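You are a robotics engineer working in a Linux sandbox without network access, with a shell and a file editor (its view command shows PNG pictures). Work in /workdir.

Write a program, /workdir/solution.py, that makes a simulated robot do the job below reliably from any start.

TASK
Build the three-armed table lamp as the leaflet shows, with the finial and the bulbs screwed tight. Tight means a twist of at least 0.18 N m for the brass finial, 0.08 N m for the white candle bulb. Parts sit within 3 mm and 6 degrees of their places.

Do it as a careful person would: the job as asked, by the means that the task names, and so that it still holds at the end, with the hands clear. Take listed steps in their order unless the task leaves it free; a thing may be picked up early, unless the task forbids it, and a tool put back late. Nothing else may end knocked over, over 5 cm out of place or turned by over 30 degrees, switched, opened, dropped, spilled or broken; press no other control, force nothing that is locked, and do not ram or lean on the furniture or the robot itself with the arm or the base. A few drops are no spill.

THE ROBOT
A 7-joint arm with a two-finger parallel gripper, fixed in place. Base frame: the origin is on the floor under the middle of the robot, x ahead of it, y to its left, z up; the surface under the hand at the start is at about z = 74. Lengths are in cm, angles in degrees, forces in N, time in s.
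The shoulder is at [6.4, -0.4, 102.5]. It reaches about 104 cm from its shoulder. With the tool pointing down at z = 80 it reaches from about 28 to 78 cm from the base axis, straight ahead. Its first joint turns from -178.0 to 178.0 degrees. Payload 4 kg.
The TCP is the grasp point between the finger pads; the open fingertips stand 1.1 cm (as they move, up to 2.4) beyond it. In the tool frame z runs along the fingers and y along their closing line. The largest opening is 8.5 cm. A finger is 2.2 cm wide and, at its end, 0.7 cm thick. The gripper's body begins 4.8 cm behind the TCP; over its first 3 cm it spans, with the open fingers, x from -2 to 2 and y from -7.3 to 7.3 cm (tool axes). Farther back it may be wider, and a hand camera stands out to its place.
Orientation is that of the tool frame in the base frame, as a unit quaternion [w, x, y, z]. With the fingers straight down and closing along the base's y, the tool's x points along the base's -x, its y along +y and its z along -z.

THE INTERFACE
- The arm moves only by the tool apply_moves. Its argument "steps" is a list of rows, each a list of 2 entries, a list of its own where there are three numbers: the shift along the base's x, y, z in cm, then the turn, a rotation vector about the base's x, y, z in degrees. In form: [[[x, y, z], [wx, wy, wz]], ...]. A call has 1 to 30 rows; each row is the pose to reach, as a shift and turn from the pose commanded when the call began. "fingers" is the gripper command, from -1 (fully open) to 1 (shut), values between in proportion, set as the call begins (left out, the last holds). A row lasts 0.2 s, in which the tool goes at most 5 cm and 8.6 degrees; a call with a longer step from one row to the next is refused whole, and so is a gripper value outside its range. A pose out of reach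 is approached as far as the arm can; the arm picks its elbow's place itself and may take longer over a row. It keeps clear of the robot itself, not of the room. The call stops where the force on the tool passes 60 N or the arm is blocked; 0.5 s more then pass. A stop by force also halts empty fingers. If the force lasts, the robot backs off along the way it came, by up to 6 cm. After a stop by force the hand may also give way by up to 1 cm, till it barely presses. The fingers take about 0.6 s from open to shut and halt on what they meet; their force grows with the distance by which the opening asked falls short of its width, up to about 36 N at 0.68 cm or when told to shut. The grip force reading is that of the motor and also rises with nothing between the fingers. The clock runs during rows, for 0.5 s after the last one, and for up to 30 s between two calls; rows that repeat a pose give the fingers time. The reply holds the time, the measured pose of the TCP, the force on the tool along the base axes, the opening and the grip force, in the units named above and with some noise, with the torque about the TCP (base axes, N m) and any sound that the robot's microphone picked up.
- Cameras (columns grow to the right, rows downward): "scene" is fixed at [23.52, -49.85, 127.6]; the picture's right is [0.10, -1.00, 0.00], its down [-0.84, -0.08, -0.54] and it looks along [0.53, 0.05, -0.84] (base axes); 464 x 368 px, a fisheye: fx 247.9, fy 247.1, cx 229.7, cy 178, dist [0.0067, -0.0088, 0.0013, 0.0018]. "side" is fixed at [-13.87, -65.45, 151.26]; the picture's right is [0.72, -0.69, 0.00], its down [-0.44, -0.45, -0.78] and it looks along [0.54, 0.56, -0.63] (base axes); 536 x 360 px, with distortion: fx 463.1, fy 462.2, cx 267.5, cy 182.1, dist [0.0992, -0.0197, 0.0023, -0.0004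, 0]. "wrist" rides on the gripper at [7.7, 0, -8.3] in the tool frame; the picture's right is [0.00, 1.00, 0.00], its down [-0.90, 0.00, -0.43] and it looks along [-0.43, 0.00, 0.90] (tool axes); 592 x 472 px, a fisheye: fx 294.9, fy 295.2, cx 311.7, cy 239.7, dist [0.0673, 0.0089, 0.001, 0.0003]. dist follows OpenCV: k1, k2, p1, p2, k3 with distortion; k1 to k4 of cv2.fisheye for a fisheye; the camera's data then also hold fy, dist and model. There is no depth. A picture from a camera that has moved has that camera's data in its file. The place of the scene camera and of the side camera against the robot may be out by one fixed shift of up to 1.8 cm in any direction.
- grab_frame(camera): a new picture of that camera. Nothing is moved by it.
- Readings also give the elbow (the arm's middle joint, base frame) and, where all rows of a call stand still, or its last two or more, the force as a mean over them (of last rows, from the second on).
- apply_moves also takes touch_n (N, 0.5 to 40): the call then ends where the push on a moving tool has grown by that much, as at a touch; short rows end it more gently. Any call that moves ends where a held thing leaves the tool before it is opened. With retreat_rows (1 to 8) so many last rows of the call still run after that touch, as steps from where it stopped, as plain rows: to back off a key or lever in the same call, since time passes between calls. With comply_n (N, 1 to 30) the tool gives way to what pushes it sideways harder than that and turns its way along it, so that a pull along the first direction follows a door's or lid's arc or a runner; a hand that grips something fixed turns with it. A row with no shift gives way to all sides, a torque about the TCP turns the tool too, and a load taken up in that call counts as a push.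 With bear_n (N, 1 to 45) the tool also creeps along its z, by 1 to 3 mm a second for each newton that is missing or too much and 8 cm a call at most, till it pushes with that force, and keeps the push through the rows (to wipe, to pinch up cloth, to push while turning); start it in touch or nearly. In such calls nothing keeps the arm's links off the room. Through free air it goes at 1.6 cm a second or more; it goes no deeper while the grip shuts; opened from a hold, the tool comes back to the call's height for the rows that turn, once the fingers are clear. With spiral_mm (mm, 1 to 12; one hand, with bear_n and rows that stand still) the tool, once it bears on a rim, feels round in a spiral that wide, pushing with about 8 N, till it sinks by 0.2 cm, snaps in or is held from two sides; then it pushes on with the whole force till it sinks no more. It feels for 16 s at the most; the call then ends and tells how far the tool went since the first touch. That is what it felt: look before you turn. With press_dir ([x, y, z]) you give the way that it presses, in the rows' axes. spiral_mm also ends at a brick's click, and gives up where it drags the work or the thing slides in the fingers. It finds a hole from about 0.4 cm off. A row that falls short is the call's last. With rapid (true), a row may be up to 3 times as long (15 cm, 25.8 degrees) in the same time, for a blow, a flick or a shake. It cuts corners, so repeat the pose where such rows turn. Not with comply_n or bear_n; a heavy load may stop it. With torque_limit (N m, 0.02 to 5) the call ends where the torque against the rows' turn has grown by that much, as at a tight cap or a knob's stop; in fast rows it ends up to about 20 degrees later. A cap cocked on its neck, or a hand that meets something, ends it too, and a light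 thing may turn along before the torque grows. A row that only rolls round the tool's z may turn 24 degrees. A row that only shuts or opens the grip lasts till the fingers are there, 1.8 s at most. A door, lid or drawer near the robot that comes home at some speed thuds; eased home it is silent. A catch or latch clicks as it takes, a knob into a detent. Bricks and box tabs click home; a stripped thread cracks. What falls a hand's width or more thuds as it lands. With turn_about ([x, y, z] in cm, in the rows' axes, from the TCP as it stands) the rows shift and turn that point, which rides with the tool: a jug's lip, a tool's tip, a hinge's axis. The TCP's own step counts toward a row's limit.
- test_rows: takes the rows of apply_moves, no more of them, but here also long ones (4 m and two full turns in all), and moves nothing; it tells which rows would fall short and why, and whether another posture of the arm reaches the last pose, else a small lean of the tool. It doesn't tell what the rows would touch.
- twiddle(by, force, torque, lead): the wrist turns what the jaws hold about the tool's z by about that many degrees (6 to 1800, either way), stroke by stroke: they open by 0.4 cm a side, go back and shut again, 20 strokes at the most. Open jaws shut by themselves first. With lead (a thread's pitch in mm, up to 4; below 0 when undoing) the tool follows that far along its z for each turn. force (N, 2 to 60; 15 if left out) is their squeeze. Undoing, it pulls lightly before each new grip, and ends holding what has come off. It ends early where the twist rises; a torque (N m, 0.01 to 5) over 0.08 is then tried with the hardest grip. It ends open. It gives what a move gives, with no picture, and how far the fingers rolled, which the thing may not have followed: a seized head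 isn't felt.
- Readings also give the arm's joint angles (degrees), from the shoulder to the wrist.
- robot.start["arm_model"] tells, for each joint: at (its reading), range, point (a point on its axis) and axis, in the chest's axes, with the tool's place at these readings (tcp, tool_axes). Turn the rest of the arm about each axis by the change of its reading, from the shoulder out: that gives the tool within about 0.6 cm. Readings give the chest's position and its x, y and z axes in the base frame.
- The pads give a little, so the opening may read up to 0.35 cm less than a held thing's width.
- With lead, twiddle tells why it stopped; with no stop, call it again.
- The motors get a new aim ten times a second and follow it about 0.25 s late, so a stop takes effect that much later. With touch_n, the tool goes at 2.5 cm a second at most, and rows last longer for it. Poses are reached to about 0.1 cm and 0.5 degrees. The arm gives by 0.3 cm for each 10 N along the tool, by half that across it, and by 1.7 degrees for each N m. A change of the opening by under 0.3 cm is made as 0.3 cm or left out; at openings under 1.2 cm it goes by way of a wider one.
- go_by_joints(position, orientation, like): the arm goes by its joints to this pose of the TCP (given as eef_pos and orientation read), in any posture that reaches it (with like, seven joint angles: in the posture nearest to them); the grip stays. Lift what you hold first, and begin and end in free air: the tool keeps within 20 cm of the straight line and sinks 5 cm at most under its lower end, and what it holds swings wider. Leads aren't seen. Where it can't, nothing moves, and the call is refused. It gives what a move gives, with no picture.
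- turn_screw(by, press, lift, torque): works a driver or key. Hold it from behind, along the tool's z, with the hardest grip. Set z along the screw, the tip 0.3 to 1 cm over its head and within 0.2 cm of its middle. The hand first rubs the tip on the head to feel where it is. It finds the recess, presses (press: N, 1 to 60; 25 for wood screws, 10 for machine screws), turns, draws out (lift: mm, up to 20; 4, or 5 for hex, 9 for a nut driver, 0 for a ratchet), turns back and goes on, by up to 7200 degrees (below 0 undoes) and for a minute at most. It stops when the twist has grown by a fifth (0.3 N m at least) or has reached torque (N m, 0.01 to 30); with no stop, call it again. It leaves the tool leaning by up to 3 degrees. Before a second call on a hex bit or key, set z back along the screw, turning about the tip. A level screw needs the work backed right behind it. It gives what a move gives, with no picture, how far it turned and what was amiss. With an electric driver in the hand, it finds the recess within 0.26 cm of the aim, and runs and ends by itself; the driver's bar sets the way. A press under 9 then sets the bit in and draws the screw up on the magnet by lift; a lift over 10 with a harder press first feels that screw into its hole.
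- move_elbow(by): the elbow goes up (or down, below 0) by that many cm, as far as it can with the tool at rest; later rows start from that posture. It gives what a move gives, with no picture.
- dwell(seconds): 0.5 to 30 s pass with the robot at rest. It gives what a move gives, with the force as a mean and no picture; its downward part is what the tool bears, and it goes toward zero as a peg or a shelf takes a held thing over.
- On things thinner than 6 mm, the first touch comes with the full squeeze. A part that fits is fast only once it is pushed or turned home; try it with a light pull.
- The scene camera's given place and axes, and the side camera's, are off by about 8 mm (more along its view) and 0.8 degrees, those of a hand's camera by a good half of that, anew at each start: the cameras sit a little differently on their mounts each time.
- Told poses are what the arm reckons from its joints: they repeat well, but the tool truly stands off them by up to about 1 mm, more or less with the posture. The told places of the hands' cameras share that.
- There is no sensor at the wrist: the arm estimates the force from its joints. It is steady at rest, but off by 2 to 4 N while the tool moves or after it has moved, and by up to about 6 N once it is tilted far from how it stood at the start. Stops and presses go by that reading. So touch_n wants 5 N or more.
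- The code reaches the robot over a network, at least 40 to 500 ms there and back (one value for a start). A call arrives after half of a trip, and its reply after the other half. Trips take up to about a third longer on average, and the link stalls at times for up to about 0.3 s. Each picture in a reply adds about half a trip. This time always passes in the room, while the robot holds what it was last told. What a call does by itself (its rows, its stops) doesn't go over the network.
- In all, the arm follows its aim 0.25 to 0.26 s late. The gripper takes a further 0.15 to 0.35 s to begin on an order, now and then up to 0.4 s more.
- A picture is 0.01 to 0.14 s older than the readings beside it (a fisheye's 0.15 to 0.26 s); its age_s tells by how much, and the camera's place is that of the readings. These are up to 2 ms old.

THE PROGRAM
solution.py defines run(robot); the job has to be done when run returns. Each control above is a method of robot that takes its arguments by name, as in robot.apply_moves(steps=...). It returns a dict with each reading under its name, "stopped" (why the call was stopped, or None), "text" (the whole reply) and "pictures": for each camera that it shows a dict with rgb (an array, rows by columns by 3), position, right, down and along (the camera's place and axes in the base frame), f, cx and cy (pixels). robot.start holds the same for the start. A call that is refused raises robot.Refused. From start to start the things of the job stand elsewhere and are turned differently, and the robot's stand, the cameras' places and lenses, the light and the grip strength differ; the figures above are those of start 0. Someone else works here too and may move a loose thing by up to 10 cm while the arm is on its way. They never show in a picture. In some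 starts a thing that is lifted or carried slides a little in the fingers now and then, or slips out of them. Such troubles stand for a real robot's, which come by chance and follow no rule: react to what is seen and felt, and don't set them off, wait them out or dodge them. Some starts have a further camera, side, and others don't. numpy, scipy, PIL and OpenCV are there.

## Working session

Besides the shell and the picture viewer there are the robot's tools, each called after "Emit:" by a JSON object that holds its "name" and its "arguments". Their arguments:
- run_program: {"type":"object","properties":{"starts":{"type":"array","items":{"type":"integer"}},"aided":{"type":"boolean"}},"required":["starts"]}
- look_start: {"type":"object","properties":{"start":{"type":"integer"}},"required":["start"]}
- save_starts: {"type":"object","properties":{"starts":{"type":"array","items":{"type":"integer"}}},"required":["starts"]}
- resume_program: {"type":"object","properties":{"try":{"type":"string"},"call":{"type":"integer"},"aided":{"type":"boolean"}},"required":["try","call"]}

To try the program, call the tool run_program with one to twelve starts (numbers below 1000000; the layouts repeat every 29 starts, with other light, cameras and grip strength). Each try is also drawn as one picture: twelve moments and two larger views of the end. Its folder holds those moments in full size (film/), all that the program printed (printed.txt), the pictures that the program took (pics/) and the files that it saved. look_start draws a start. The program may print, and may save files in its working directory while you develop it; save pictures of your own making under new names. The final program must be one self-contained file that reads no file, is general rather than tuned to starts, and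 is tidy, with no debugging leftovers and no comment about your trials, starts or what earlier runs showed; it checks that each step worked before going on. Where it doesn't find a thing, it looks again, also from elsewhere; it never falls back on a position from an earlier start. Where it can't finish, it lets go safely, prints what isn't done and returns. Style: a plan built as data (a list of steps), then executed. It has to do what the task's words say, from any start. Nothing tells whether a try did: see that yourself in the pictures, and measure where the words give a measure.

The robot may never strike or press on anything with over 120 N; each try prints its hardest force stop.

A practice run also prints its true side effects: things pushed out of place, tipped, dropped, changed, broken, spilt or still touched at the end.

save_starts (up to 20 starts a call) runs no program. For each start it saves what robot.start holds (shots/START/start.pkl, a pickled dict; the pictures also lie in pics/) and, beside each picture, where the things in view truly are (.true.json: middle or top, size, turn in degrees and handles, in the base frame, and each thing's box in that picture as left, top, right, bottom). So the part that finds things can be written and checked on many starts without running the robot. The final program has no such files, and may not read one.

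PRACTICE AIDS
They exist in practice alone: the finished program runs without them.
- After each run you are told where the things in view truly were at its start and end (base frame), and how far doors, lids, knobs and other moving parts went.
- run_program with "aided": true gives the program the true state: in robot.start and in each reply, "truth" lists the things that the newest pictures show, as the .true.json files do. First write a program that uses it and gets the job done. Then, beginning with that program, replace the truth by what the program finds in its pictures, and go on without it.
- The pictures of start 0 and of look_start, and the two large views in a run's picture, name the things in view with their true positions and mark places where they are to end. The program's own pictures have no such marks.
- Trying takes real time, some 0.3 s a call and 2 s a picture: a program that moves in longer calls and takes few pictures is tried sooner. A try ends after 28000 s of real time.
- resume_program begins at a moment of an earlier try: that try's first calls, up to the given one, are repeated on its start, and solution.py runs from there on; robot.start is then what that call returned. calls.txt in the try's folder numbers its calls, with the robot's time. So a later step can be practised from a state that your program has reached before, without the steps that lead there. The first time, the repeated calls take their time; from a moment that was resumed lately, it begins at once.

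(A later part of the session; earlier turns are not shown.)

View /workdir/v/s.png

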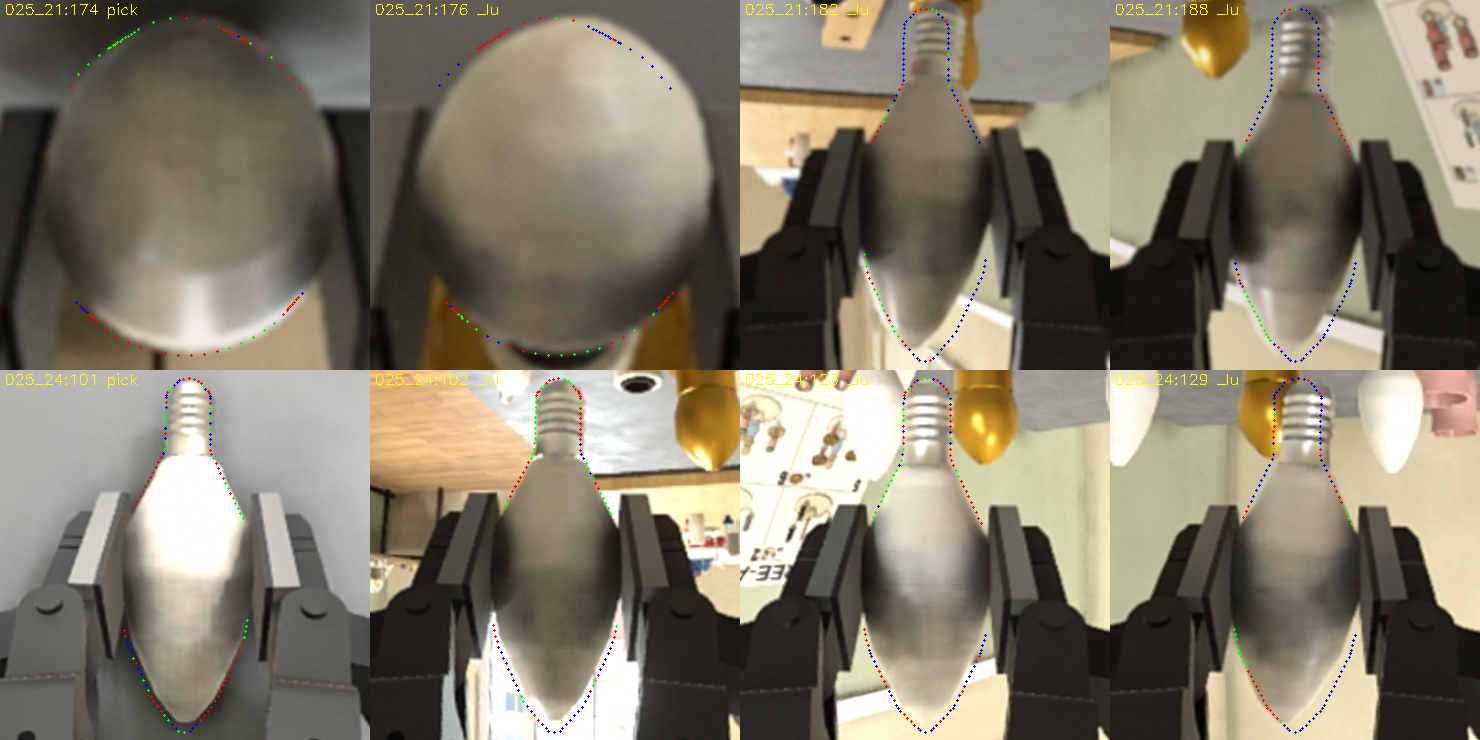

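```bash
cd /workdir; ls; ls src dev; wc -l src/*; cat build.sh; cat src/10_geometry.py src/20_shapes.py
```

```text
__pycache__
build.sh
dev
pics
runs
shots
solution.py
src
start0
v
dev:
ba.py
base0.py
brief.sh
cal11.pkl
calerr.py
cam.py
crops.py
ed.py
exp2.py
exp_base.py
exp_drop.py
exp_drop2.py
exp_head.py
fitshape.py
lib.py
rect.py
refit.py
sheet.py
show.py
stat.py
step.sh
t1.py
t2.py
t3.py
t4.py
t5.py
t6.py
t7.py
t8.py
turns.py
world0.pkl
world1.pkl
world10.pkl
world11.pkl
world2.pkl
world3.pkl
world4.pkl
world5.pkl
world6.pkl
world7.pkl
world8.pkl
world9.pkl
x0.npy

src:
10_geometry.py
20_shapes.py
30_camera.py
35_find.py
40_arm.py
50_planner.py
60_builder.py
90_dev.py
  231 src/10_geometry.py
  100 src/20_shapes.py
  205 src/30_camera.py
  152 src/35_find.py
  152 src/40_arm.py
  174 src/50_planner.py
  445 src/60_builder.py
   56 src/90_dev.py
 1515 total
#!/bin/sh
cd /workdir
if [ "$1" = final ]; then cat src/[1-8]*.py > solution.py; else cat src/[1-9]*.py > solution.py; fi
python3 -m py_compile solution.py && wc -l solution.py
import collections
import copy
import functools
import itertools

import cv2
import numpy as np
from scipy.spatial import ConvexHull, KDTree
from scipy.spatial.transform import Rotation

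EX, EY, EZ = np.eye(3)


# ---------------------------------------------------------------- geometry

def unit(v):
    v = np.asarray(v, float)
    return v / np.maximum(np.linalg.norm(v, axis=-1, keepdims=True), 1e-12)


def turn(axis, degrees):
    return Rotation.from_rotvec(unit(axis) * np.radians(degrees)).as_matrix()


def rotvec(matrix):
    return np.degrees(Rotation.from_matrix(matrix).as_rotvec())


def angle_between(a, b):
    return float(np.degrees(np.arccos(np.clip(unit(a) @ unit(b), -1, 1))))


def bearing(v):
    return float(np.degrees(np.arctan2(v[1], v[0])))


def wrap(degrees):
    return (degrees + 180) % 360 - 180


def within(points, low, high):
    return points[((points > low) & (points < high)).all(1)]


class Pose:
    """A place and a rotation; `a @ b` chains two of them."""

    def __init__(self, p=(0, 0, 0), R=np.eye(3)):
        self.p, self.R = np.array(p, float), np.array(R, float)

    def __matmul__(self, other):
        return Pose(self.p + self.R @ other.p, self.R @ other.R)

    @property
    def axis(self):
        return self.R[:, 2]

    def inverse(self):
        return Pose(-self.p @ self.R, self.R.T)

    def out(self, points):
        return np.asarray(points, float) @ self.R.T + self.p

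    def into(self, points):
        return (np.asarray(points, float) - self.p) @ self.R

    def shifted(self, by):
        return Pose(self.p + by, self.R)

    def nudged(self, twist, about=None):
        """Shifted by twist[:3] and turned by twist[3:] (radians) about a point, or else its own origin."""
        about, R = self.p if about is None else about, Rotation.from_rotvec(twist[3:]).as_matrix()
        return Pose(about + twist[:3] + R @ (self.p - about), R @ self.R)


class Lathe:
    """A solid of revolution about z. The outline is a closed, counter-clockwise list of (r, z)."""

    def __init__(self, outline, paint=None, at=(0, 0, 0)):
        self.a = np.array(outline, float)
        self.b = np.roll(self.a, -1, 0)
        self.normal = unit((self.b - self.a) @ [[0, -1], [1, 0]])
        self.paint, self.at = paint, np.array(at, float)

    def _spin(self, rz, angles):
        r, z = np.broadcast_to(rz, (len(angles), 2)).T
        return np.stack([r * np.cos(angles), r * np.sin(angles), z], 1)

    def edges(self, eye, step):
        """Points on the outline and the sharp rims as seen from `eye`, with tangents and normals."""
        eye = eye - self.at
        rho, phi = max(np.hypot(eye[0], eye[1]), 1e-6), np.arctan2(eye[1], eye[0])
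        rows = [np.zeros((0, 9))]
        for a, b, n, m in zip(self.a, self.b, self.normal, np.roll(self.normal, 1, 0)):
            grazing = n[0] * a[0] - n[1] * (eye[2] - a[1])
            if max(a[0], b[0]) > 0 and abs(grazing) < n[0] * rho:
                count = int(np.ceil(np.linalg.norm(b - a) / step))
                rz = np.tile(a + np.outer((np.arange(count) + .5) / count, b - a), (2, 1))
                angles = phi + np.repeat([-1, 1], count) * np.arccos(grazing / (n[0] * rho))
                rows.append(np.hstack([self._spin(v, angles) for v in (rz, unit(b - a), n)]))
            if a[0] > 0 and m[0] * n[1] - m[1] * n[0] > 0:
                angles = np.linspace(0, 2 * np.pi, max(6, int(2 * np.pi * a[0] / step)), endpoint=False)
                facing = [f[0] * (rho * np.cos(angles) - a[0]) + f[1] * (eye[2] - a[1]) > 0 for f in (m, n)]
                angles = phi + angles[facing[0] | facing[1] if m @ n < .5 else facing[0] ^ facing[1]]
                rows.append(np.hstack([self._spin(a, angles), self._spin((1, 0), angles + np.pi / 2),
                                       self._spin(unit(m + n), angles)]))
        rows = np.vstack(rows)
        return rows[:, :3] + self.at, rows[:, 3:6], rows[:, 6:]

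    def skin(self, step):
        points = []
        for a, b in zip(self.a, self.b):
            for rz in np.linspace(a, b, int(np.ceil(np.linalg.norm(b - a) / step)), endpoint=False):
                if max(a[0], b[0]) > 0:
                    count = int(np.ceil(2 * np.pi * rz[0] / step + 1e-6))
                    points.append(self._spin(rz, np.arange(count) * 2 * np.pi / count))
        return np.vstack(points) + self.at

    def hides(self, eye, points):
        """Whether the straight line from `eye` to each point passes through the surface."""
        o, d = eye - self.at, (points - eye)[:, None, :]
        (r0, z0), (r1, z1) = self.a.T, self.b.T
        flat = abs(z1 - z0) < 1e-6
        slope = (r1 - r0) / np.where(flat, 1, z1 - z0)
        u, v = r0 + slope * (o[2] - z0), slope * d[..., 2]
        qa = d[..., 0] ** 2 + d[..., 1] ** 2 - v * v
        qb = d[..., 0] * o[0] + d[..., 1] * o[1] - u * v
        with np.errstate(invalid='ignore', divide='ignore'):
            t = (z0 - o[2]) / d[..., 2]
            r = np.hypot(o[0] + t * d[..., 0], o[1] + t * d[..., 1])
            hit = flat & (t > 0) & (t < 1) & ((r - r0) * (r - r1) < 0)
            root = np.sqrt(qb * qb - qa * (o[0] ** 2 + o[1] ** 2 - u * u))
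            for t in ((-qb - root) / qa, (-qb + root) / qa):
                z = o[2] + t * d[..., 2]
                hit |= ~flat & (t > 0) & (t < 1) & ((z - z0) * (z - z1) < 0)
        return hit.any(1)

    def distance(self, points):
        """Distance to the surface, negative inside."""
        q = points - self.at
        rz = np.stack([np.hypot(q[:, 0], q[:, 1]), q[:, 2]], 1)[:, None, :] - self.a
        side = self.b - self.a
        along = np.clip((rz * side).sum(2) / (side * side).sum(1), 0, 1)
        gap = np.linalg.norm(rz - along[..., None] * side, axis=2)[:, self.a[:, 0] + self.b[:, 0] > 0].min(1)
        level = (rz[..., 1] > 0) != (rz[..., 1] > side[:, 1])
        outward = (side[:, 0] * rz[..., 1] - side[:, 1] * rz[..., 0]) * side[:, 1] > 0
        return np.where((level & outward).sum(1) % 2, -gap, gap)


class Box:
    """A block with the same methods as Lathe."""

    def __init__(self, centre, size, paint=None, R=np.eye(3)):
        self.pose, self.half, self.paint = Pose(centre, R), np.array(size) / 2, paint

    def edges(self, eye, step):
        eye, rows = self.pose.into(eye), [np.zeros((0, 9))]
        for i, s, t in itertools.product(range(3), (-1, 1), (-1, 1)):
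            along, m, n = np.roll(np.eye(3), -i, 0) * [[1], [s], [t]]
            corner = (m + n) * self.half
            if max(m @ (eye - corner), n @ (eye - corner)) > 0:
                count = int(np.ceil(2 * self.half[i] / step))
                line = corner + np.outer((2 * np.arange(count) + 1) / count - 1, along * self.half)
                rows.append(np.hstack([line, np.tile([*along, *unit(m + n)], (count, 1))]))
        rows = np.vstack(rows)
        return self.pose.out(rows[:, :3]), rows[:, 3:6] @ self.pose.R.T, rows[:, 6:] @ self.pose.R.T

    def skin(self, step):
        ticks = [np.linspace(-1, 1, int(np.ceil(2 * h / step)) + 1) for h in self.half]
        grid = np.array(list(itertools.product(*ticks)))
        return self.pose.out(grid[abs(grid).max(1) == 1] * self.half)

    def hides(self, eye, points):
        o = self.pose.into(eye)
        d = self.pose.into(points) - o + 1e-12
        t0, t1 = (-self.half - o) / d, (self.half - o) / d
        return np.maximum(np.minimum(t0, t1).max(1), 0) < np.minimum(np.maximum(t0, t1).min(1), 1)

    def distance(self, points):
        q = abs(self.pose.into(points)) - self.half


class Shape:
    """A rigid set of solids. Only the painted ones are looked for in pictures."""

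    def __init__(self, *solids, step=.6):
        self.solids = solids
        self.skins = [solid.skin(step) for solid in solids]
        self.bounds = [(skin.min(0) - .1, skin.max(0) + .1) for skin in self.skins]
        self.skin = np.vstack(self.skins)
        self.low, self.high = self.skin.min(0), self.skin.max(0)
        self.middle = (self.low + self.high) / 2
        self.radius = np.linalg.norm(self.skin - self.middle, axis=1).max()


class Body:
    """A shape at a pose in the base frame."""

    def __init__(self, kind, pose, shape=None):
        self.kind, self.pose, self.shape = kind, pose, shape or SHAPES[kind]

    @property
    def middle(self):
        return self.pose.out(self.shape.middle)

    @property
    def skin(self):
        return self.pose.out(self.shape.skin)

    def edges(self, eye, step):
        found = [s.edges(self.pose.into(eye), step) for s in self.shape.solids if s.paint]
        points, tangents, normals = (np.vstack(column) for column in zip(*found))
        return self.pose.out(points), tangents @ self.pose.R.T, normals @ self.pose.R.T

    def hides(self, eye, points):
        hidden = np.zeros(len(points), bool)
        near = np.linalg.norm(np.cross(unit(points - eye), self.middle - eye), axis=1) < self.shape.radius
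        if near.any():
            eye, points = self.pose.into(eye), self.pose.into(points[near])
            hidden[near] = np.any([s.hides(eye, points) for s in self.shape.solids], 0)
        return hidden

    def gap(self, points, limit):
        """The least distance from the points to the body, or `limit` if that is less."""
        points = within(self.pose.into(points), self.shape.low - limit, self.shape.high + limit)
        for solid, (low, high) in zip(self.shape.solids, self.shape.bounds):
            margin = max(limit, 0)
            limit = solid.distance(within(points, low - margin, high + margin)).min(initial=limit)
        return limit


# ---------------------------------------------------------------- the things (cm, each from its foot)

TABLE = 74.0
SOCKETS = [turn(EZ, a) @ EX * 7.8 for a in (0, 120, 240)]
RACK_HOLES = [EY * 7.23 * k for k in (-1, 0, 1)]
LEAFLET_LEAN = turn(EY, 30)
WORK_AREA = np.array([[20., -76.], [104., 80.]])


def table_grid(low, high, step):
    """The middles of square cells that cover a rectangle of the table's plane, indexed [x, y]."""
    x, y = np.meshgrid(*[np.arange(a + step / 2, b, step) for a, b in zip(low, high)], indexing='ij')
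    return np.stack([x, y, np.full_like(x, TABLE)], 2)


def bar(a, b, width, thickness, across=EX):
    """A box from point a to point b that is `width` wide in the direction `across`."""
    a, b = np.array(a, float), np.array(b, float)
    frame = np.stack([across, np.cross(unit(b - a), across), unit(b - a)], 1)
    return Box((a + b) / 2, (width, thickness, np.linalg.norm(b - a) + .8 * thickness), R=frame)


def tube(inner, outer, bottom, top, paint=None, at=(0, 0, 0)):
    return Lathe([(inner, bottom), (outer, bottom), (outer, top), (inner, top)], paint, at)


def lamp_shape():
    solids = [Lathe([(0, .75), (6.58, .75), (6.58, .98), (1.2, 2), (0, 2)], 'white'),
              Lathe([(0, 2), (1.2, 2), (2.05, 3.9), (1.6, 5.55), (0, 5.55)]),
              Lathe([(0, 5.55), (.35, 5.55), (.35, 14.05), (.12, 14.38), (0, 14.38)], 'brass')]
    for at in SOCKETS:
        solids += [tube(0, .93, 6.5, 10.7, 'black', at),
                   Lathe([(0, 5.3), (.5, 5.3), (1.4, 6), (1.05, 6.48), (0, 6.48)], None, at),
                   bar(at * .25 + EZ * 4.5, at * .95 + EZ * 4.5, .8, 1.3, np.cross(EZ, unit(at)))]
    return Shape(*solids)


SHAPES = {
    'base': lamp_shape(),
    'baluster': Shape(Lathe([(.43, 0), (1.28, 0), (1.07, .93), (1.93, 2.5), (1.91, 3.02), (.99, 5.42),
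                             (1.2, 6.4), (.43, 6.4)], 'blue')),
    'collar': Shape(tube(.43, 1.55, 0, 1.18, 'brass'), step=.4),
    'finial': Shape(Lathe([(0, 1.3), (.48, 1.3), (.48, 0), (1.15, 0), (1.15, 1.4), (1.32, 2.2), (1.3, 2.97),
                           (.78, 3.7), (.1, 4.28), (0, 4.28)], 'brass'), step=.4),
    'cup': Shape(Lathe([(1.02, 0), (1.5, 0), (2.81, .5), (2.88, 1.46), (2.54, 1.46), (2.48, .65), (1.02, .57)],
                       'brass')),
    'sleeve': Shape(tube(1.01, 1.34, 0, 3.88, 'white'), step=.4),
    'bulb': Shape(Lathe([(0, 0), (.31, 0), (.58, .36), (.58, 1.92), (1.61, 4.08), (1.7, 5.1), (1.35, 6.66),
                         (.7, 8.06), (.15, 8.72), (0, 8.72)], 'white')),
    'shade': Shape(Lathe([(2.15, 0), (2.41, 0), (2.42, 1.2), (2.93, 4.5), (2.63, 8.15), (2.9, 9.8), (2.61, 9.8),
                          (2.36, 8.15), (2.66, 4.5), (2.15, 1.2)], 'pink'), step=.8),
    'rack': Shape(Box(EZ * 1.03, (5, 21.05, 2.06), 'wood'),
                  *[tube(0, .71, 2.06, 2.07, 'black', at) for at in RACK_HOLES], step=1),
    'leaflet': Shape(Box(LEAFLET_LEAN @ (.1, 0, 15), (.2, 42, 30), 'white', LEAFLET_LEAN),
                     Box((9.5, 0, .2), (18, 42, .4)), step=2),
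}

COUNTS = {'leaflet': 1, 'base': 1, 'rack': 1, 'baluster': 1, 'collar': 1, 'finial': 1,
          'cup': 3, 'sleeve': 3, 'bulb': 3, 'shade': 3}
FURNISHINGS = ('leaflet', 'base', 'rack')
# The angles from upright at which a thing can rest on the table.
RESTING_TILTS = {'baluster': (0, 92, 180), 'finial': (0, 84), 'cup': (0, 180), 'sleeve': (0, 90), 'bulb': (97,),
                 'shade': (0, 90, 180), 'collar': (0, 90), 'leaflet': (0,), 'base': (0,), 'rack': (0,)}

# How much lower than its round outline a thing lies.
FLATS = {'bulb': .1}


def resting_pose(kind, spot, tilt=0, heading=0):
    """The pose in which a thing rests on `spot` with its top tilted toward `heading`."""
    shape, R = SHAPES[kind], turn(EZ, heading) @ turn(EY, tilt)
    sunk = (shape.skin @ R[2]).min() + FLATS.get(kind, 0) if tilt else 0
    return Pose(spot - R[:, 2] * (1, 1, 0) * shape.middle[2] - EZ * sunk, R)


def fingertip(width):
    """How far the fingertips stand beyond the TCP at this opening."""
    return np.sqrt(5.75 ** 2 - (width / 2 - .57) ** 2) - 3.3


@functools.lru_cache(maxsize=None)
def finger_shape(width):
    gap, tip = width / 2, fingertip(width)
    swing = np.arctan2(tip + 3.3, gap - .57) - np.radians(57.3)
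    solids = []
    for side in (-1, 1):
        inner, outer = (0, side * (gap + .75), tip - 4.45), (0, side * (gap + 2.55), tip - 5.1)
        crank = (0, side * (3.06 + 3.18 * np.cos(swing)), 3.18 * np.sin(swing) - 8.35)
        solids += [Box((0, side * (gap + .37), tip - 1.875), (2.2, .74, 3.75)),
                   bar((0, side * (gap + .55), tip - 1.4), (0, side * (gap + 1.1), tip - 3.8), 1.6, .9),
                   bar(inner, outer, 2.8, 1.3), bar(outer, crank, 2.8, 1.2),
                   bar((0, side * 1.32, -7.75), inner, 3.9, 1.2)]
    return Shape(*solids, Box((0, 0, -8.3), (6.4, 5, 4.1)))


WRIST_SHAPE = Shape(Lathe([(0, -37), (6, -37), (6, -26), (4.4, -22), (4.4, -9.6), (2.6, -7.2), (0, -7.2)]),
                    Box((6.2, 0, -14.3), (6, 10, 5.6)), Box((-4.9, 0, -11), (3, 5.4, 5.8)),
                    Box((8.3, 0, -9.6), (3.3, 3.3, 3.3), R=turn(EY, -25.5)), step=1.1)
```

```bash
cd /workdir; cat src/30_camera.py
```

```text
# ---------------------------------------------------------------- the wrist camera

def told_pose(picture):
    u, _, vt = np.linalg.svd(np.array([picture['right'], picture['down'], picture['along']]).T)
    return Pose(picture['position'], u @ vt)


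def fill_hull(image, pixels, value):
    if len(pixels):
        cv2.fillConvexPoly(image, cv2.convexHull(np.rint(pixels).astype(np.int32)), value)


class Camera:
    """The lens, and the camera's pose in the tool frame: as told, and as calibrated (`mount`)."""

    def __init__(self, picture, tool):
        self.told = self.mount = tool.inverse() @ told_pose(picture)
        self.focal = np.array([picture['f'], picture.get('fy', picture['f'])])
        self.centre = np.array([picture['cx'], picture['cy']])
        self.dist = np.r_[picture.get('dist', []), np.zeros(5)]
        self.fisheye = picture.get('model') == 'fisheye'
        self.size = np.shape(picture['rgb'])[:2]

    def project(self, points):
        """Pixels of points in the camera's frame. What lies behind it lands far outside the picture."""
        xy, k = points[..., :2], self.dist
        off_axis = np.minimum(np.arctan2(np.linalg.norm(xy, axis=-1), points[..., 2]), 1.45)[..., None]
        if self.fisheye:
            xy = unit(xy) * off_axis * np.polyval([*k[3::-1], 1], off_axis ** 2)
        else:
            r = np.tan(np.minimum(off_axis, 1))
            xy, skew = unit(xy) * r, k[[3, 2]]
            xy = xy * (np.polyval([k[4], k[1], k[0], 1], r * r) + 2 * (xy @ skew)[..., None]) + skew * r * r
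        return xy * self.focal + self.centre

    def window(self, width):
        """The pixels that neither the hand nor the rim of the lens covers."""
        covered = np.ones(self.size, np.uint8)
        rim = self.project(np.array([1.8, 0, 1]))[0] - self.centre[0]
        cv2.circle(covered, tuple(int(c) for c in self.centre), int(rim), 0, -1)
        for solid in finger_shape(round(width, 1)).solids:
            fill_hull(covered, self.project(self.mount.into(solid.skin(1.5))), 1)
        return 1 - cv2.dilate(covered, np.ones((7, 7), np.uint8)).astype(np.float32)


def ramp(values, zero, one):
    return np.clip((values - zero) / (one - zero), 0, 1)


def sample(image, pixels, interpolation=cv2.INTER_LINEAR):
    """The image's values at a 2-d array of pixels; zero outside it."""
    return cv2.remap(image, pixels.astype(np.float32), None, interpolation)


Trace = collections.namedtuple('Trace', 'points pull offset strength')


class View:
    """One picture of the wrist camera."""

    def __init__(self, camera, picture, width):
        self.camera, self.width = camera, width
        self.tool = told_pose(picture) @ camera.told.inverse()
        self.window = camera.window(width)
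        smooth = cv2.GaussianBlur(np.asarray(picture['rgb'], np.float32), (0, 0), .7)
        self.colour = smooth / self._table_colour(smooth)
        self.slopes = [cv2.Scharr(self.colour, -1, *order) / 32 for order in ((1, 0), (0, 1))]

    def _table_colour(self, rgb):
        """The colour of the grey table, which evens out exposure and colour cast."""
        spots = table_grid(*WORK_AREA, 2).reshape(-1, 3)
        colours = sample(rgb * self.window[..., None], self.project(spots)[None])[0]
        low, high = colours.min(1), colours.max(1)
        grey = colours[(low > .72 * high) & (low > 55) & (high < 205)]
        return np.percentile(grey, 45, axis=0).astype(np.float32) if len(grey) > 30 else np.float32(125)

    def paints(self):
        """For each paint, how surely each pixel shows it."""
        tone = np.log(self.colour + .05)
        red, yellow, light = tone[..., 0] - tone[..., 1], tone[..., 1] - tone[..., 2], self.colour[..., 1]
        paints = {'brass': ramp(yellow, .45, .8), 'pink': ramp(red - yellow, .06, .14),
                  'blue': ramp(-red - yellow, .1, .25), 'black': ramp(light, .6, .4),
                  'wood': ramp(yellow, .1, .2) * ramp(yellow, .7, .5)}
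        paints['white'] = ramp(light + 2.5 * yellow, 1.1, 1.45) * ramp(yellow, .3, .2) * (1 - paints['pink'])
        paints['grey'] = ramp(sum(paints.values()) - paints['black'], 1, 0)
        return paints

    @property
    def pose(self):
        return self.tool @ self.camera.mount

    def project(self, points):
        return self.camera.project(self.pose.into(points))

    def window_past(self, bodies):
        """The pixels that neither the hand nor any of the bodies covers."""
        window = self.window.copy()
        for body in bodies:
            for skin in body.shape.skins:
                points = self.pose.into(body.pose.out(skin))
                fill_hull(window, self.camera.project(points[points[:, 2] > 0]), 0)
        return window

    def sees(self, points, bodies):
        """Which of the points are in the picture and behind none of the bodies."""
        seen = sample(self.window, self.project(points)[None])[0] > .99
        eye = self.pose.p
        for body in bodies:
            seen[seen] = ~body.hides(eye, points[seen])
        return seen

    def shift_seen(self, body, pose):
        """How far, in cm, the body's edges would seem to move if it went to this pose."""
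        points, tangents, _ = body.edges(self.pose.p, .2)
        across = unit(np.cross(tangents, points - self.pose.p))
        return np.percentile(abs(((pose.out(body.pose.into(points)) - points) * across).sum(1)), 90)

    def trace(self, body, others, reach):
        """Looks for the body's edges within `reach` pixels of where they should be.

        For each edge point: how a shift in space moves it across its edge (pull, in pixels per cm),
        how far across the picture's edge lies (offset, in pixels), and how clear that is (0 to 1).
        """
        eye = self.pose.p
        points, tangents, normals = body.edges(eye, .012 * np.linalg.norm(body.middle - eye))
        seen = self.sees(points + .03 * normals + .1 * unit(eye - points), {body, *others})
        if seen.sum() < 12:
            return None
        points, tangents = points[seen], tangents[seen]
        pixels = self.project(points)
        jacobian = np.stack([self.project(points + .01 * d) - pixels for d in np.eye(3)], 2) / .01
        along = unit(np.einsum('nij,nj->ni', jacobian, tangents))
        across = along[:, ::-1] * (1, -1)
        offsets = np.arange(-3 * reach - 6, 3 * reach + 7) / 2
        spots = pixels[:, None] + offsets[:, None] * across[:, None]
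        slopes = np.stack([sample(slope, spots, cv2.INTER_CUBIC) for slope in self.slopes], 3)
        steep, askew = (np.linalg.norm(np.einsum('nocd,nd->noc', slopes, d), axis=2) for d in (across, along))
        clear = np.maximum(steep - askew, 0)
        clear /= steep + .05

        rows = np.arange(len(points))
        shifts = np.array([s for s in itertools.product(range(-reach, reach + 1), repeat=2) if np.hypot(*s) <= reach])
        moved = shifts @ across.T
        merit = clear * steep ** .35
        expected = moved[merit[rows, np.rint(2 * (moved - offsets[0])).astype(int)].sum(1).argmax()]

        peak = (steep[:, 1:-1] > steep[:, 2:]) & (steep[:, 1:-1] >= steep[:, :-2])
        near = np.maximum(1 - ((offsets[1:-1] - expected[:, None]) / (2.6 + reach / 2)) ** 2, 0)
        merit = peak * near * merit[:, 1:-1]
        best = merit.argmax(1) + 1
        before, at, after = (steep[rows, best + k] for k in (-1, 0, 1))
        offset = offsets[best] + np.clip(.25 * (after - before) / (2 * at - before - after + 1e-9), -.25, .25)
        return Trace(points, np.einsum('nij,ni->nj', jacobian, across), offset, clear[rows, best] * (merit.max(1) > 0))


def lever(trace, origin):
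    """How a small shift and turn about `origin` moves each traced edge, in pixels."""
    return np.hstack([trace.pull, np.cross(trace.points - origin, trace.pull)])


def fit(bodies, views, others, spread, reaches=(4, 1, 0, 0), axes=np.eye(3), calibrate=False):
    """Moves the bodies so that their edges meet those in the views.

    `spread` tells how far each may be off: three shifts (cm) and three turns (radians) along `axes`.
    With `calibrate`, the camera's mount is corrected too, and the arm's small error in each view.
    """
    spreads, axes = [spread] * len(bodies), np.kron(np.eye(2), axes)
    if calibrate:
        views = [copy.copy(view) for view in views]
        spreads += [(.05,) * 3 + (.0008,) * 3] * len(views) + [(.8,) * 3 + (.01,) * 3]
    stiffness = 1 / np.concatenate(spreads) ** 2
    total = np.zeros(len(stiffness))
    for reach in reaches:
        blocks, offset, strength = [], [], []
        for (i, body), (j, view) in itertools.product(enumerate(bodies), enumerate(views)):
            trace = view.trace(body, others, reach)
            if trace is None:
                continue
            block = np.zeros((len(trace.points), len(spreads), 6))
            block[:, i] = lever(trace, body.middle) @ axes
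            if calibrate:
                block[:, len(bodies) + j] = -lever(trace, view.tool.p)
                block[:, -1] = -lever(trace, view.pose.p) @ np.kron(np.eye(2), view.tool.R)
            blocks.append(block.reshape(len(block), -1))
            offset.append(trace.offset)
            strength.append(trace.strength)
        if not blocks:
            return
        jacobian, offset, strength = np.vstack(blocks), np.concatenate(offset), np.concatenate(strength)
        step = np.zeros(len(total))
        for tolerance in np.geomspace(1 + reach, .6, 5):
            weight = 4 * strength ** 2 / (1 + ((offset - jacobian @ step) / tolerance) ** 2) ** 2
            step = np.linalg.solve(jacobian.T @ (jacobian * weight[:, None]) + np.diag(stiffness),
                                   jacobian.T @ (offset * weight) - stiffness * total)
        total += step
        twists = step.reshape(-1, 6)
        for body, twist in zip(bodies, twists):
            body.pose = body.pose.nudged(axes @ twist, body.middle)
        if calibrate:
            for view, twist in zip(views, twists[len(bodies):]):
                view.tool = view.tool.nudged(twist)
            views[0].camera.mount = views[0].camera.mount.nudged(twists[-1])
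```

```bash
cd /workdir; cat src/35_find.py src/40_arm.py
```

```text
# ---------------------------------------------------------------- finding things

CELL = .5
PRESENT = .47
ON_TABLE = (1, 1, .003, .0002, .0002, .3)
LOOSE = (1, 1, .5, .2, .2, .3)


@functools.lru_cache(maxsize=None)
def probes(kind, tilt):
    """Lists of (point, paint) for a thing that rests at the origin: on it, beside it, and not beside it."""
    body = Body(kind, resting_pose(kind, TABLE * EZ, tilt))
    eye, radius, on = body.middle + (1, 2, 500), body.shape.radius, []
    for solid in (s for s in body.shape.solids if s.paint):
        points = body.pose.out(solid.skin(radius / 12))
        on += [(point, solid.paint) for point in points[~body.hides(eye, points + .02 * EZ)]]
    points, _, normals = body.edges(eye, radius / 8)
    points += unit(normals * (1, 1, 0)) * (.8 + radius / 20)
    hull = ConvexHull(np.array([point[:2] for point, _ in on])).equations
    beside = [point for point in points if (hull @ (*point[:2], 1)).max() > .4]
    groups = on, [(point, 'grey') for point in beside], [(point, on[0][1]) for point in beside]
    groups = [[(point - TABLE * EZ, paint) for point, paint in group if point[2] < TABLE + 11] for group in groups]
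    return [group[::len(group) // 40 + 1] for group in groups]


def like_turns(kind, tilt):
    """The turns of a resting thing about the vertical that its colours don't tell apart."""
    if kind == 'base':
        return np.arange(0, 120, 12)
    return np.arange(0, 360, 45 if SHAPES[kind].radius < 4 else 180) if tilt % 180 else np.zeros(1)


class Search:
    """What the colours in some views say about the table, apart from the known bodies."""
    BORDER = 60

    def __init__(self, views, known):
        self.views = [(view, view.window_past(known)) for view in views]
        self.grid, self.layers = table_grid(*WORK_AREA, CELL), {}
        self.free = np.uint8(np.linalg.norm(self.grid[..., :2], axis=2) < WORK_AREA[1, 0])
        for body in known:
            fill_hull(self.free, (body.skin - self.grid[0, 0])[body.skin[:, 2] < TABLE + .9, 1::-1] / CELL, 0)

    def _layer(self, level):
        """The paints in the cells at one height, as a mean over the views in which the near ones count most."""
        if level not in self.layers:
            points, sums, total = self.grid + EZ * level * CELL, collections.defaultdict(float), 1e-9
            for view, window in self.views:
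                pixels = view.project(points)
                weight = sample(window, pixels) / ((points - view.pose.p) ** 2).sum(2) ** 2
                total = total + weight
                for paint, image in view.paints.items():
                    sums[paint] += sample(image, pixels) * weight
            self.layers[level] = {paint: np.pad(np.float32(value / total), self.BORDER, 'edge')
                                  for paint, value in sums.items()}
        return self.layers[level]

    def _share(self, group, heading):
        """For each cell, the share of the probes that meet their paint."""
        total, R = np.zeros(self.grid.shape[:2], np.float32), turn(EZ, heading)
        for point, paint in group:
            i, j, level = np.rint(R @ point / CELL).astype(int) + (self.BORDER, self.BORDER, 0)
            total += self._layer(level)[paint][i:i + total.shape[0], j:j + total.shape[1]]
        return total / len(group)

    def guesses(self, kind, count):
        """Bodies of this kind at the `count` likeliest spots for each way of resting."""
        radius = SHAPES[kind].radius
        for tilt in RESTING_TILTS[kind]:
            headings = np.arange(0, 360, min(70 / radius, 12)) if tilt % 180 or kind in FURNISHINGS else np.zeros(1)
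            on, grey, spilt = np.array([[self._share(group, h) for h in headings] for group in probes(kind, tilt)])
            votes = on * (1 + grey - spilt) / 2 * ramp(spilt, 1, .7)
            best = votes.max(0) * self.free
            for _ in range(count):
                i, j = np.unravel_index(best.argmax(), best.shape)
                if best[i, j] < .12:
                    break
                best[np.linalg.norm(self.grid - self.grid[i, j], axis=2) < max(2.5, .6 * radius)] = 0
                for heading in headings[votes[:, i, j].argmax()] + like_turns(kind, tilt):
                    yield Body(kind, resting_pose(kind, self.grid[i, j], tilt, heading))


def agreement(body, views, others):
    """The share of the body's edge points that the views bear out, and the number of those in sight."""
    traces = [trace for trace in (view.trace(body, others, 0) for view in views) if trace is not None]
    if not traces:
        return 0, 0
    met = np.concatenate([ramp(t.strength, .15, .5) * ramp(abs(t.offset), 1.6, .6) for t in traces])
    return met.mean(), len(met)


def evidence(body, views, others):
    share, count = agreement(body, views, others)
    return (share - PRESENT) * count


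def confirm(body, views, others, spread):
    """Fits a body that should be about where it is. Tells whether the last view allows that it is there."""
    fit([body], views, others, spread, (5, 2, 0, 0))
    share, count = agreement(body, views[-1:], others)
    return share > .38 or not count


def settle(body, views, others, reach):
    """Fits a resting body, tilted or raised only where that is clearly better. Tells whether it is there."""
    fit([body], views, others, ON_TABLE, (reach, 1, 0))
    if body.kind not in FURNISHINGS:
        askew = copy.copy(body)
        fit([askew], views, others, LOOSE, (4, 2, 1, 0))
        if agreement(askew, views, others)[0] > agreement(body, views, others)[0] + .12:
            body.pose = askew.pose
    return agreement(body, views, others)[0] > PRESENT


def overlap(a, b):
    return b.gap(a.skin, 0) < -.12 or np.linalg.norm(a.middle - b.middle) < 1


def find(wanted, views, known):
    """Finds up to wanted[kind] things of each kind, besides the known ones."""
    found, wanted = [], wanted.copy()
    for kinds, spare in ((FURNISHINGS, 1), (COUNTS, 3), (COUNTS, 10)):
        others = [*known, *found]
        search = Search(views, others)
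        guesses = [body for kind in kinds if wanted[kind] for body in search.guesses(kind, wanted[kind] + spare)]
        for body in guesses:
            fit([body], views, others, ON_TABLE, (6, 4, 2, 0))
        for body in sorted(guesses, key=lambda guess: -evidence(guess, views, others)):
            if (wanted[body.kind] and not any(overlap(body, other) for other in others)
                    and settle(body, views, others, 2)):
                wanted[body.kind] -= 1
                found.append(body)
                others.append(body)
    return found


def find_lamp(shape, views):
    """Finds the lamp, built as far as `shape`, and the camera's true mount together. Returns the lamp, or None."""
    camera = views[0].camera
    outcomes = [(0, camera.mount, None)]
    for base in list(Search(views, []).guesses('base', 2)):
        lamp, camera.mount = Body('base', base.pose, shape), outcomes[0][1]
        fit([lamp], views, [], ON_TABLE, (14, 6, 2, 0), calibrate=True)
        for third in (0, 120, 240):
            turned = Body('base', lamp.pose @ Pose(R=turn(EZ, third)), shape)
            outcomes.append((evidence(turned, views, []), camera.mount, turned))
    _, camera.mount, lamp = max(outcomes, key=lambda outcome: outcome[0])
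    for view in views:
        view.window = camera.window(view.width)
    return lamp


# ---------------------------------------------------------------- the arm

class Setback(Exception):
    """A step went wrong in a way that a new look and a new try may mend."""


def about_y(degrees):
    c, s = np.cos(np.radians(degrees)), np.sin(np.radians(degrees))
    return np.array([[c, 0, s], [0, 1, 0], [-s, 0, c]])


def about_z(degrees):
    c, s = np.cos(np.radians(degrees)), np.sin(np.radians(degrees))
    return np.array([[c, -s, 0], [s, c, 0], [0, 0, 1]])


def euler_zyz(R, sign):
    """Angles a, b, c with R = about_z(a) about_y(b) about_z(c), where b has the given sign."""
    return np.degrees([np.arctan2(sign * R[1, 2], sign * R[0, 2]), sign * np.arccos(np.clip(R[2, 2], -1, 1)),
                       np.arctan2(sign * R[2, 1], -sign * R[2, 0])])


def hand_down(heading):
    """Fingers straight down, with the camera's side of the hand toward `heading`."""
    return about_z(heading) @ np.diag([1., -1., -1.])


class Kinematics:
    """The arm as a ball shoulder, an elbow and a ball wrist."""
    LOW = np.array([-150, -110, -120, 17, -150, -112, -165])
    HIGH = np.array([150, 110, 120, 142, 150, 112, 165])

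    def __init__(self, start):
        model = start['arm_model']
        point = np.array(model['point'])
        shoulder = np.array([*point[0, :2], point[1, 2]])
        self.shoulder = shoulder + start['chest position']
        self.upper, self.fore, self.hand = np.linalg.norm(
            np.diff([shoulder, point[3], point[5], model['tcp']], axis=0), axis=1)

    def forward(self, q):
        """The tool's pose, the wrist and the elbow."""
        R = about_z(q[0]) @ about_y(q[1]) @ about_z(-q[2])
        elbow = self.shoulder + R[:, 2] * self.upper
        R = R @ about_y(q[3])
        wrist = elbow + R[:, 2] * self.fore
        R = R @ about_z(-q[4]) @ about_y(q[5]) @ about_z(180 - q[6])
        return Pose(wrist + R[:, 2] * self.hand, R), wrist, elbow

    def inverse(self, tool, swivel=0, bend=1):
        """Joint angles with the elbow swung aside by `swivel` and the wrist bent one way, or None."""
        reach = tool.p - tool.axis * self.hand - self.shoulder
        cosine = (reach @ reach - self.upper ** 2 - self.fore ** 2) / (2 * self.upper * self.fore)
        if abs(cosine) >= 1:
            return None
        elbow = np.arccos(cosine)
        lean = np.arctan2(np.hypot(*reach[:2]), reach[2]) - np.arctan2(
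            self.fore * np.sin(elbow), self.upper + self.fore * cosine)
        R = about_z(bearing(reach)) @ about_y(np.degrees(lean))
        if swivel:
            R = turn(reach, swivel) @ R
        upper = min((euler_zyz(R, sign) for sign in (1, -1)), key=lambda angles: abs(angles[2]))
        wrist = euler_zyz((R @ about_y(np.degrees(elbow))).T @ tool.R @ about_z(180), bend)
        q = np.array([*upper * (1, 1, -1), np.degrees(elbow), *wrist * (-1, 1, -1)])
        return q if ((q > self.LOW) & (q < self.HIGH)).all() else None

    def strain(self, q):
        """How awkward a posture is: near joint limits, with the elbow aside or the wrist straight."""
        room = np.minimum(q - self.LOW, self.HIGH - q)
        return ((np.maximum(0, 1 - room / 20) ** 2).sum() + (q[2] / 50) ** 2 + .3 * (q[4] / 90) ** 2
                + .3 * (q[6] / 90) ** 2 + 3 * max(0, 1 - abs(q[5]) / 22) ** 2 + .3 * (q[5] < 0))

    def postures(self, *tools):
        """Ways to pass through these nearby poses in one posture: rows of joint angles, the easiest first."""
        ways = []
        for swivel, bend in itertools.product((0, 25, -25), (1, -1)):
            way = list(itertools.takewhile(lambda q: q is not None, (self.inverse(t, swivel, bend) for t in tools)))
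            if len(way) == len(tools) and np.ptp(way, axis=0).max() < 50:
                ways.append(np.array(way))
        return sorted(ways, key=lambda way: max(map(self.strain, way)))


class Arm:
    """The robot's controls, with the latest readings."""

    def __init__(self, robot):
        self.robot, self.reading, self.kinematics = robot, robot.start, Kinematics(robot.start)

    @property
    def tool(self):
        return Pose(self.reading['eef_pos'], Rotation.from_quat(np.roll(self.reading['orientation'], -1)).as_matrix())

    @property
    def joints(self):
        return np.array(self.reading['joint angles'], float)

    @property
    def width(self):
        return float(self.reading['width'])

    def call(self, control, **arguments):
        """Works one control and returns why it stopped, if it did."""
        try:
            self.reading = getattr(self.robot, control)(**arguments)
        except self.robot.Refused as refusal:
            raise Setback(f'{control} was refused: {refusal}') from None
        return self.reading['stopped']

    def swing(self, joints, halvings=4):
        """Goes by the joints through free air, in shorter legs where a long one is refused."""
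        target = self.kinematics.forward(joints)[0]
        quaternion = np.roll(Rotation.from_matrix(target.R).as_quat(), 1)
        try:
            stop = self.call('go_by_joints', position=target.p.tolist(), orientation=quaternion.tolist(),
                             like=joints.tolist())
        except Setback:
            if not halvings:
                raise
            self.swing((self.joints + joints) / 2, halvings - 1)
            return self.swing(joints, halvings - 1)
        if stop or np.linalg.norm(self.tool.p - target.p) > 1:
            raise Setback(f'a move ended early: {stop}')

    def move(self, shift, spin=np.zeros(3), step=2.5, **options):
        """Goes straight by a shift (cm) and a turn (degrees). Tells whether it got there without a stop."""
        goal = self.tool.p + shift
        count = int(np.clip(np.ceil(max(np.linalg.norm(shift) / step, np.linalg.norm(spin) / 5)), 1, 30))
        rows = [[(shift * share).tolist(), (spin * share).tolist()] for share in np.arange(1, count + 1) / count]
        return not self.call('apply_moves', steps=rows, **options) and np.linalg.norm(self.tool.p - goal) < .6

    def go(self, shift, spin=np.zeros(3), **options):
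        """A straight move that has to get there."""
        if not self.move(shift, spin, **options):
            raise Setback(f'a straight move ended early: {self.reading["stopped"]}')

    def twist(self, enough):
        """Rolls the hand slowly a little further and eases it back. Returns the twist that it met.

        Half the difference between the two ways is free of the reading's offset.
        """
        axis, readings = self.tool.axis, []
        for count, degrees in ((13, .35), (4, -.35)):
            rows = [[[0, 0, 0], (axis * degrees * row).tolist()] for row in range(1, count + 1)]
            if 'torque' in (self.call('apply_moves', steps=rows, torque_limit=2.6 * enough) or ''):
                return enough
            readings.append(-axis @ self.reading['ft_torque'])
        return (readings[0] - readings[1]) / 2

    def set_fingers(self, width):
        self.move(np.zeros(3), fingers=float(np.clip(1 - width / 4.25, -1, 1)))
```

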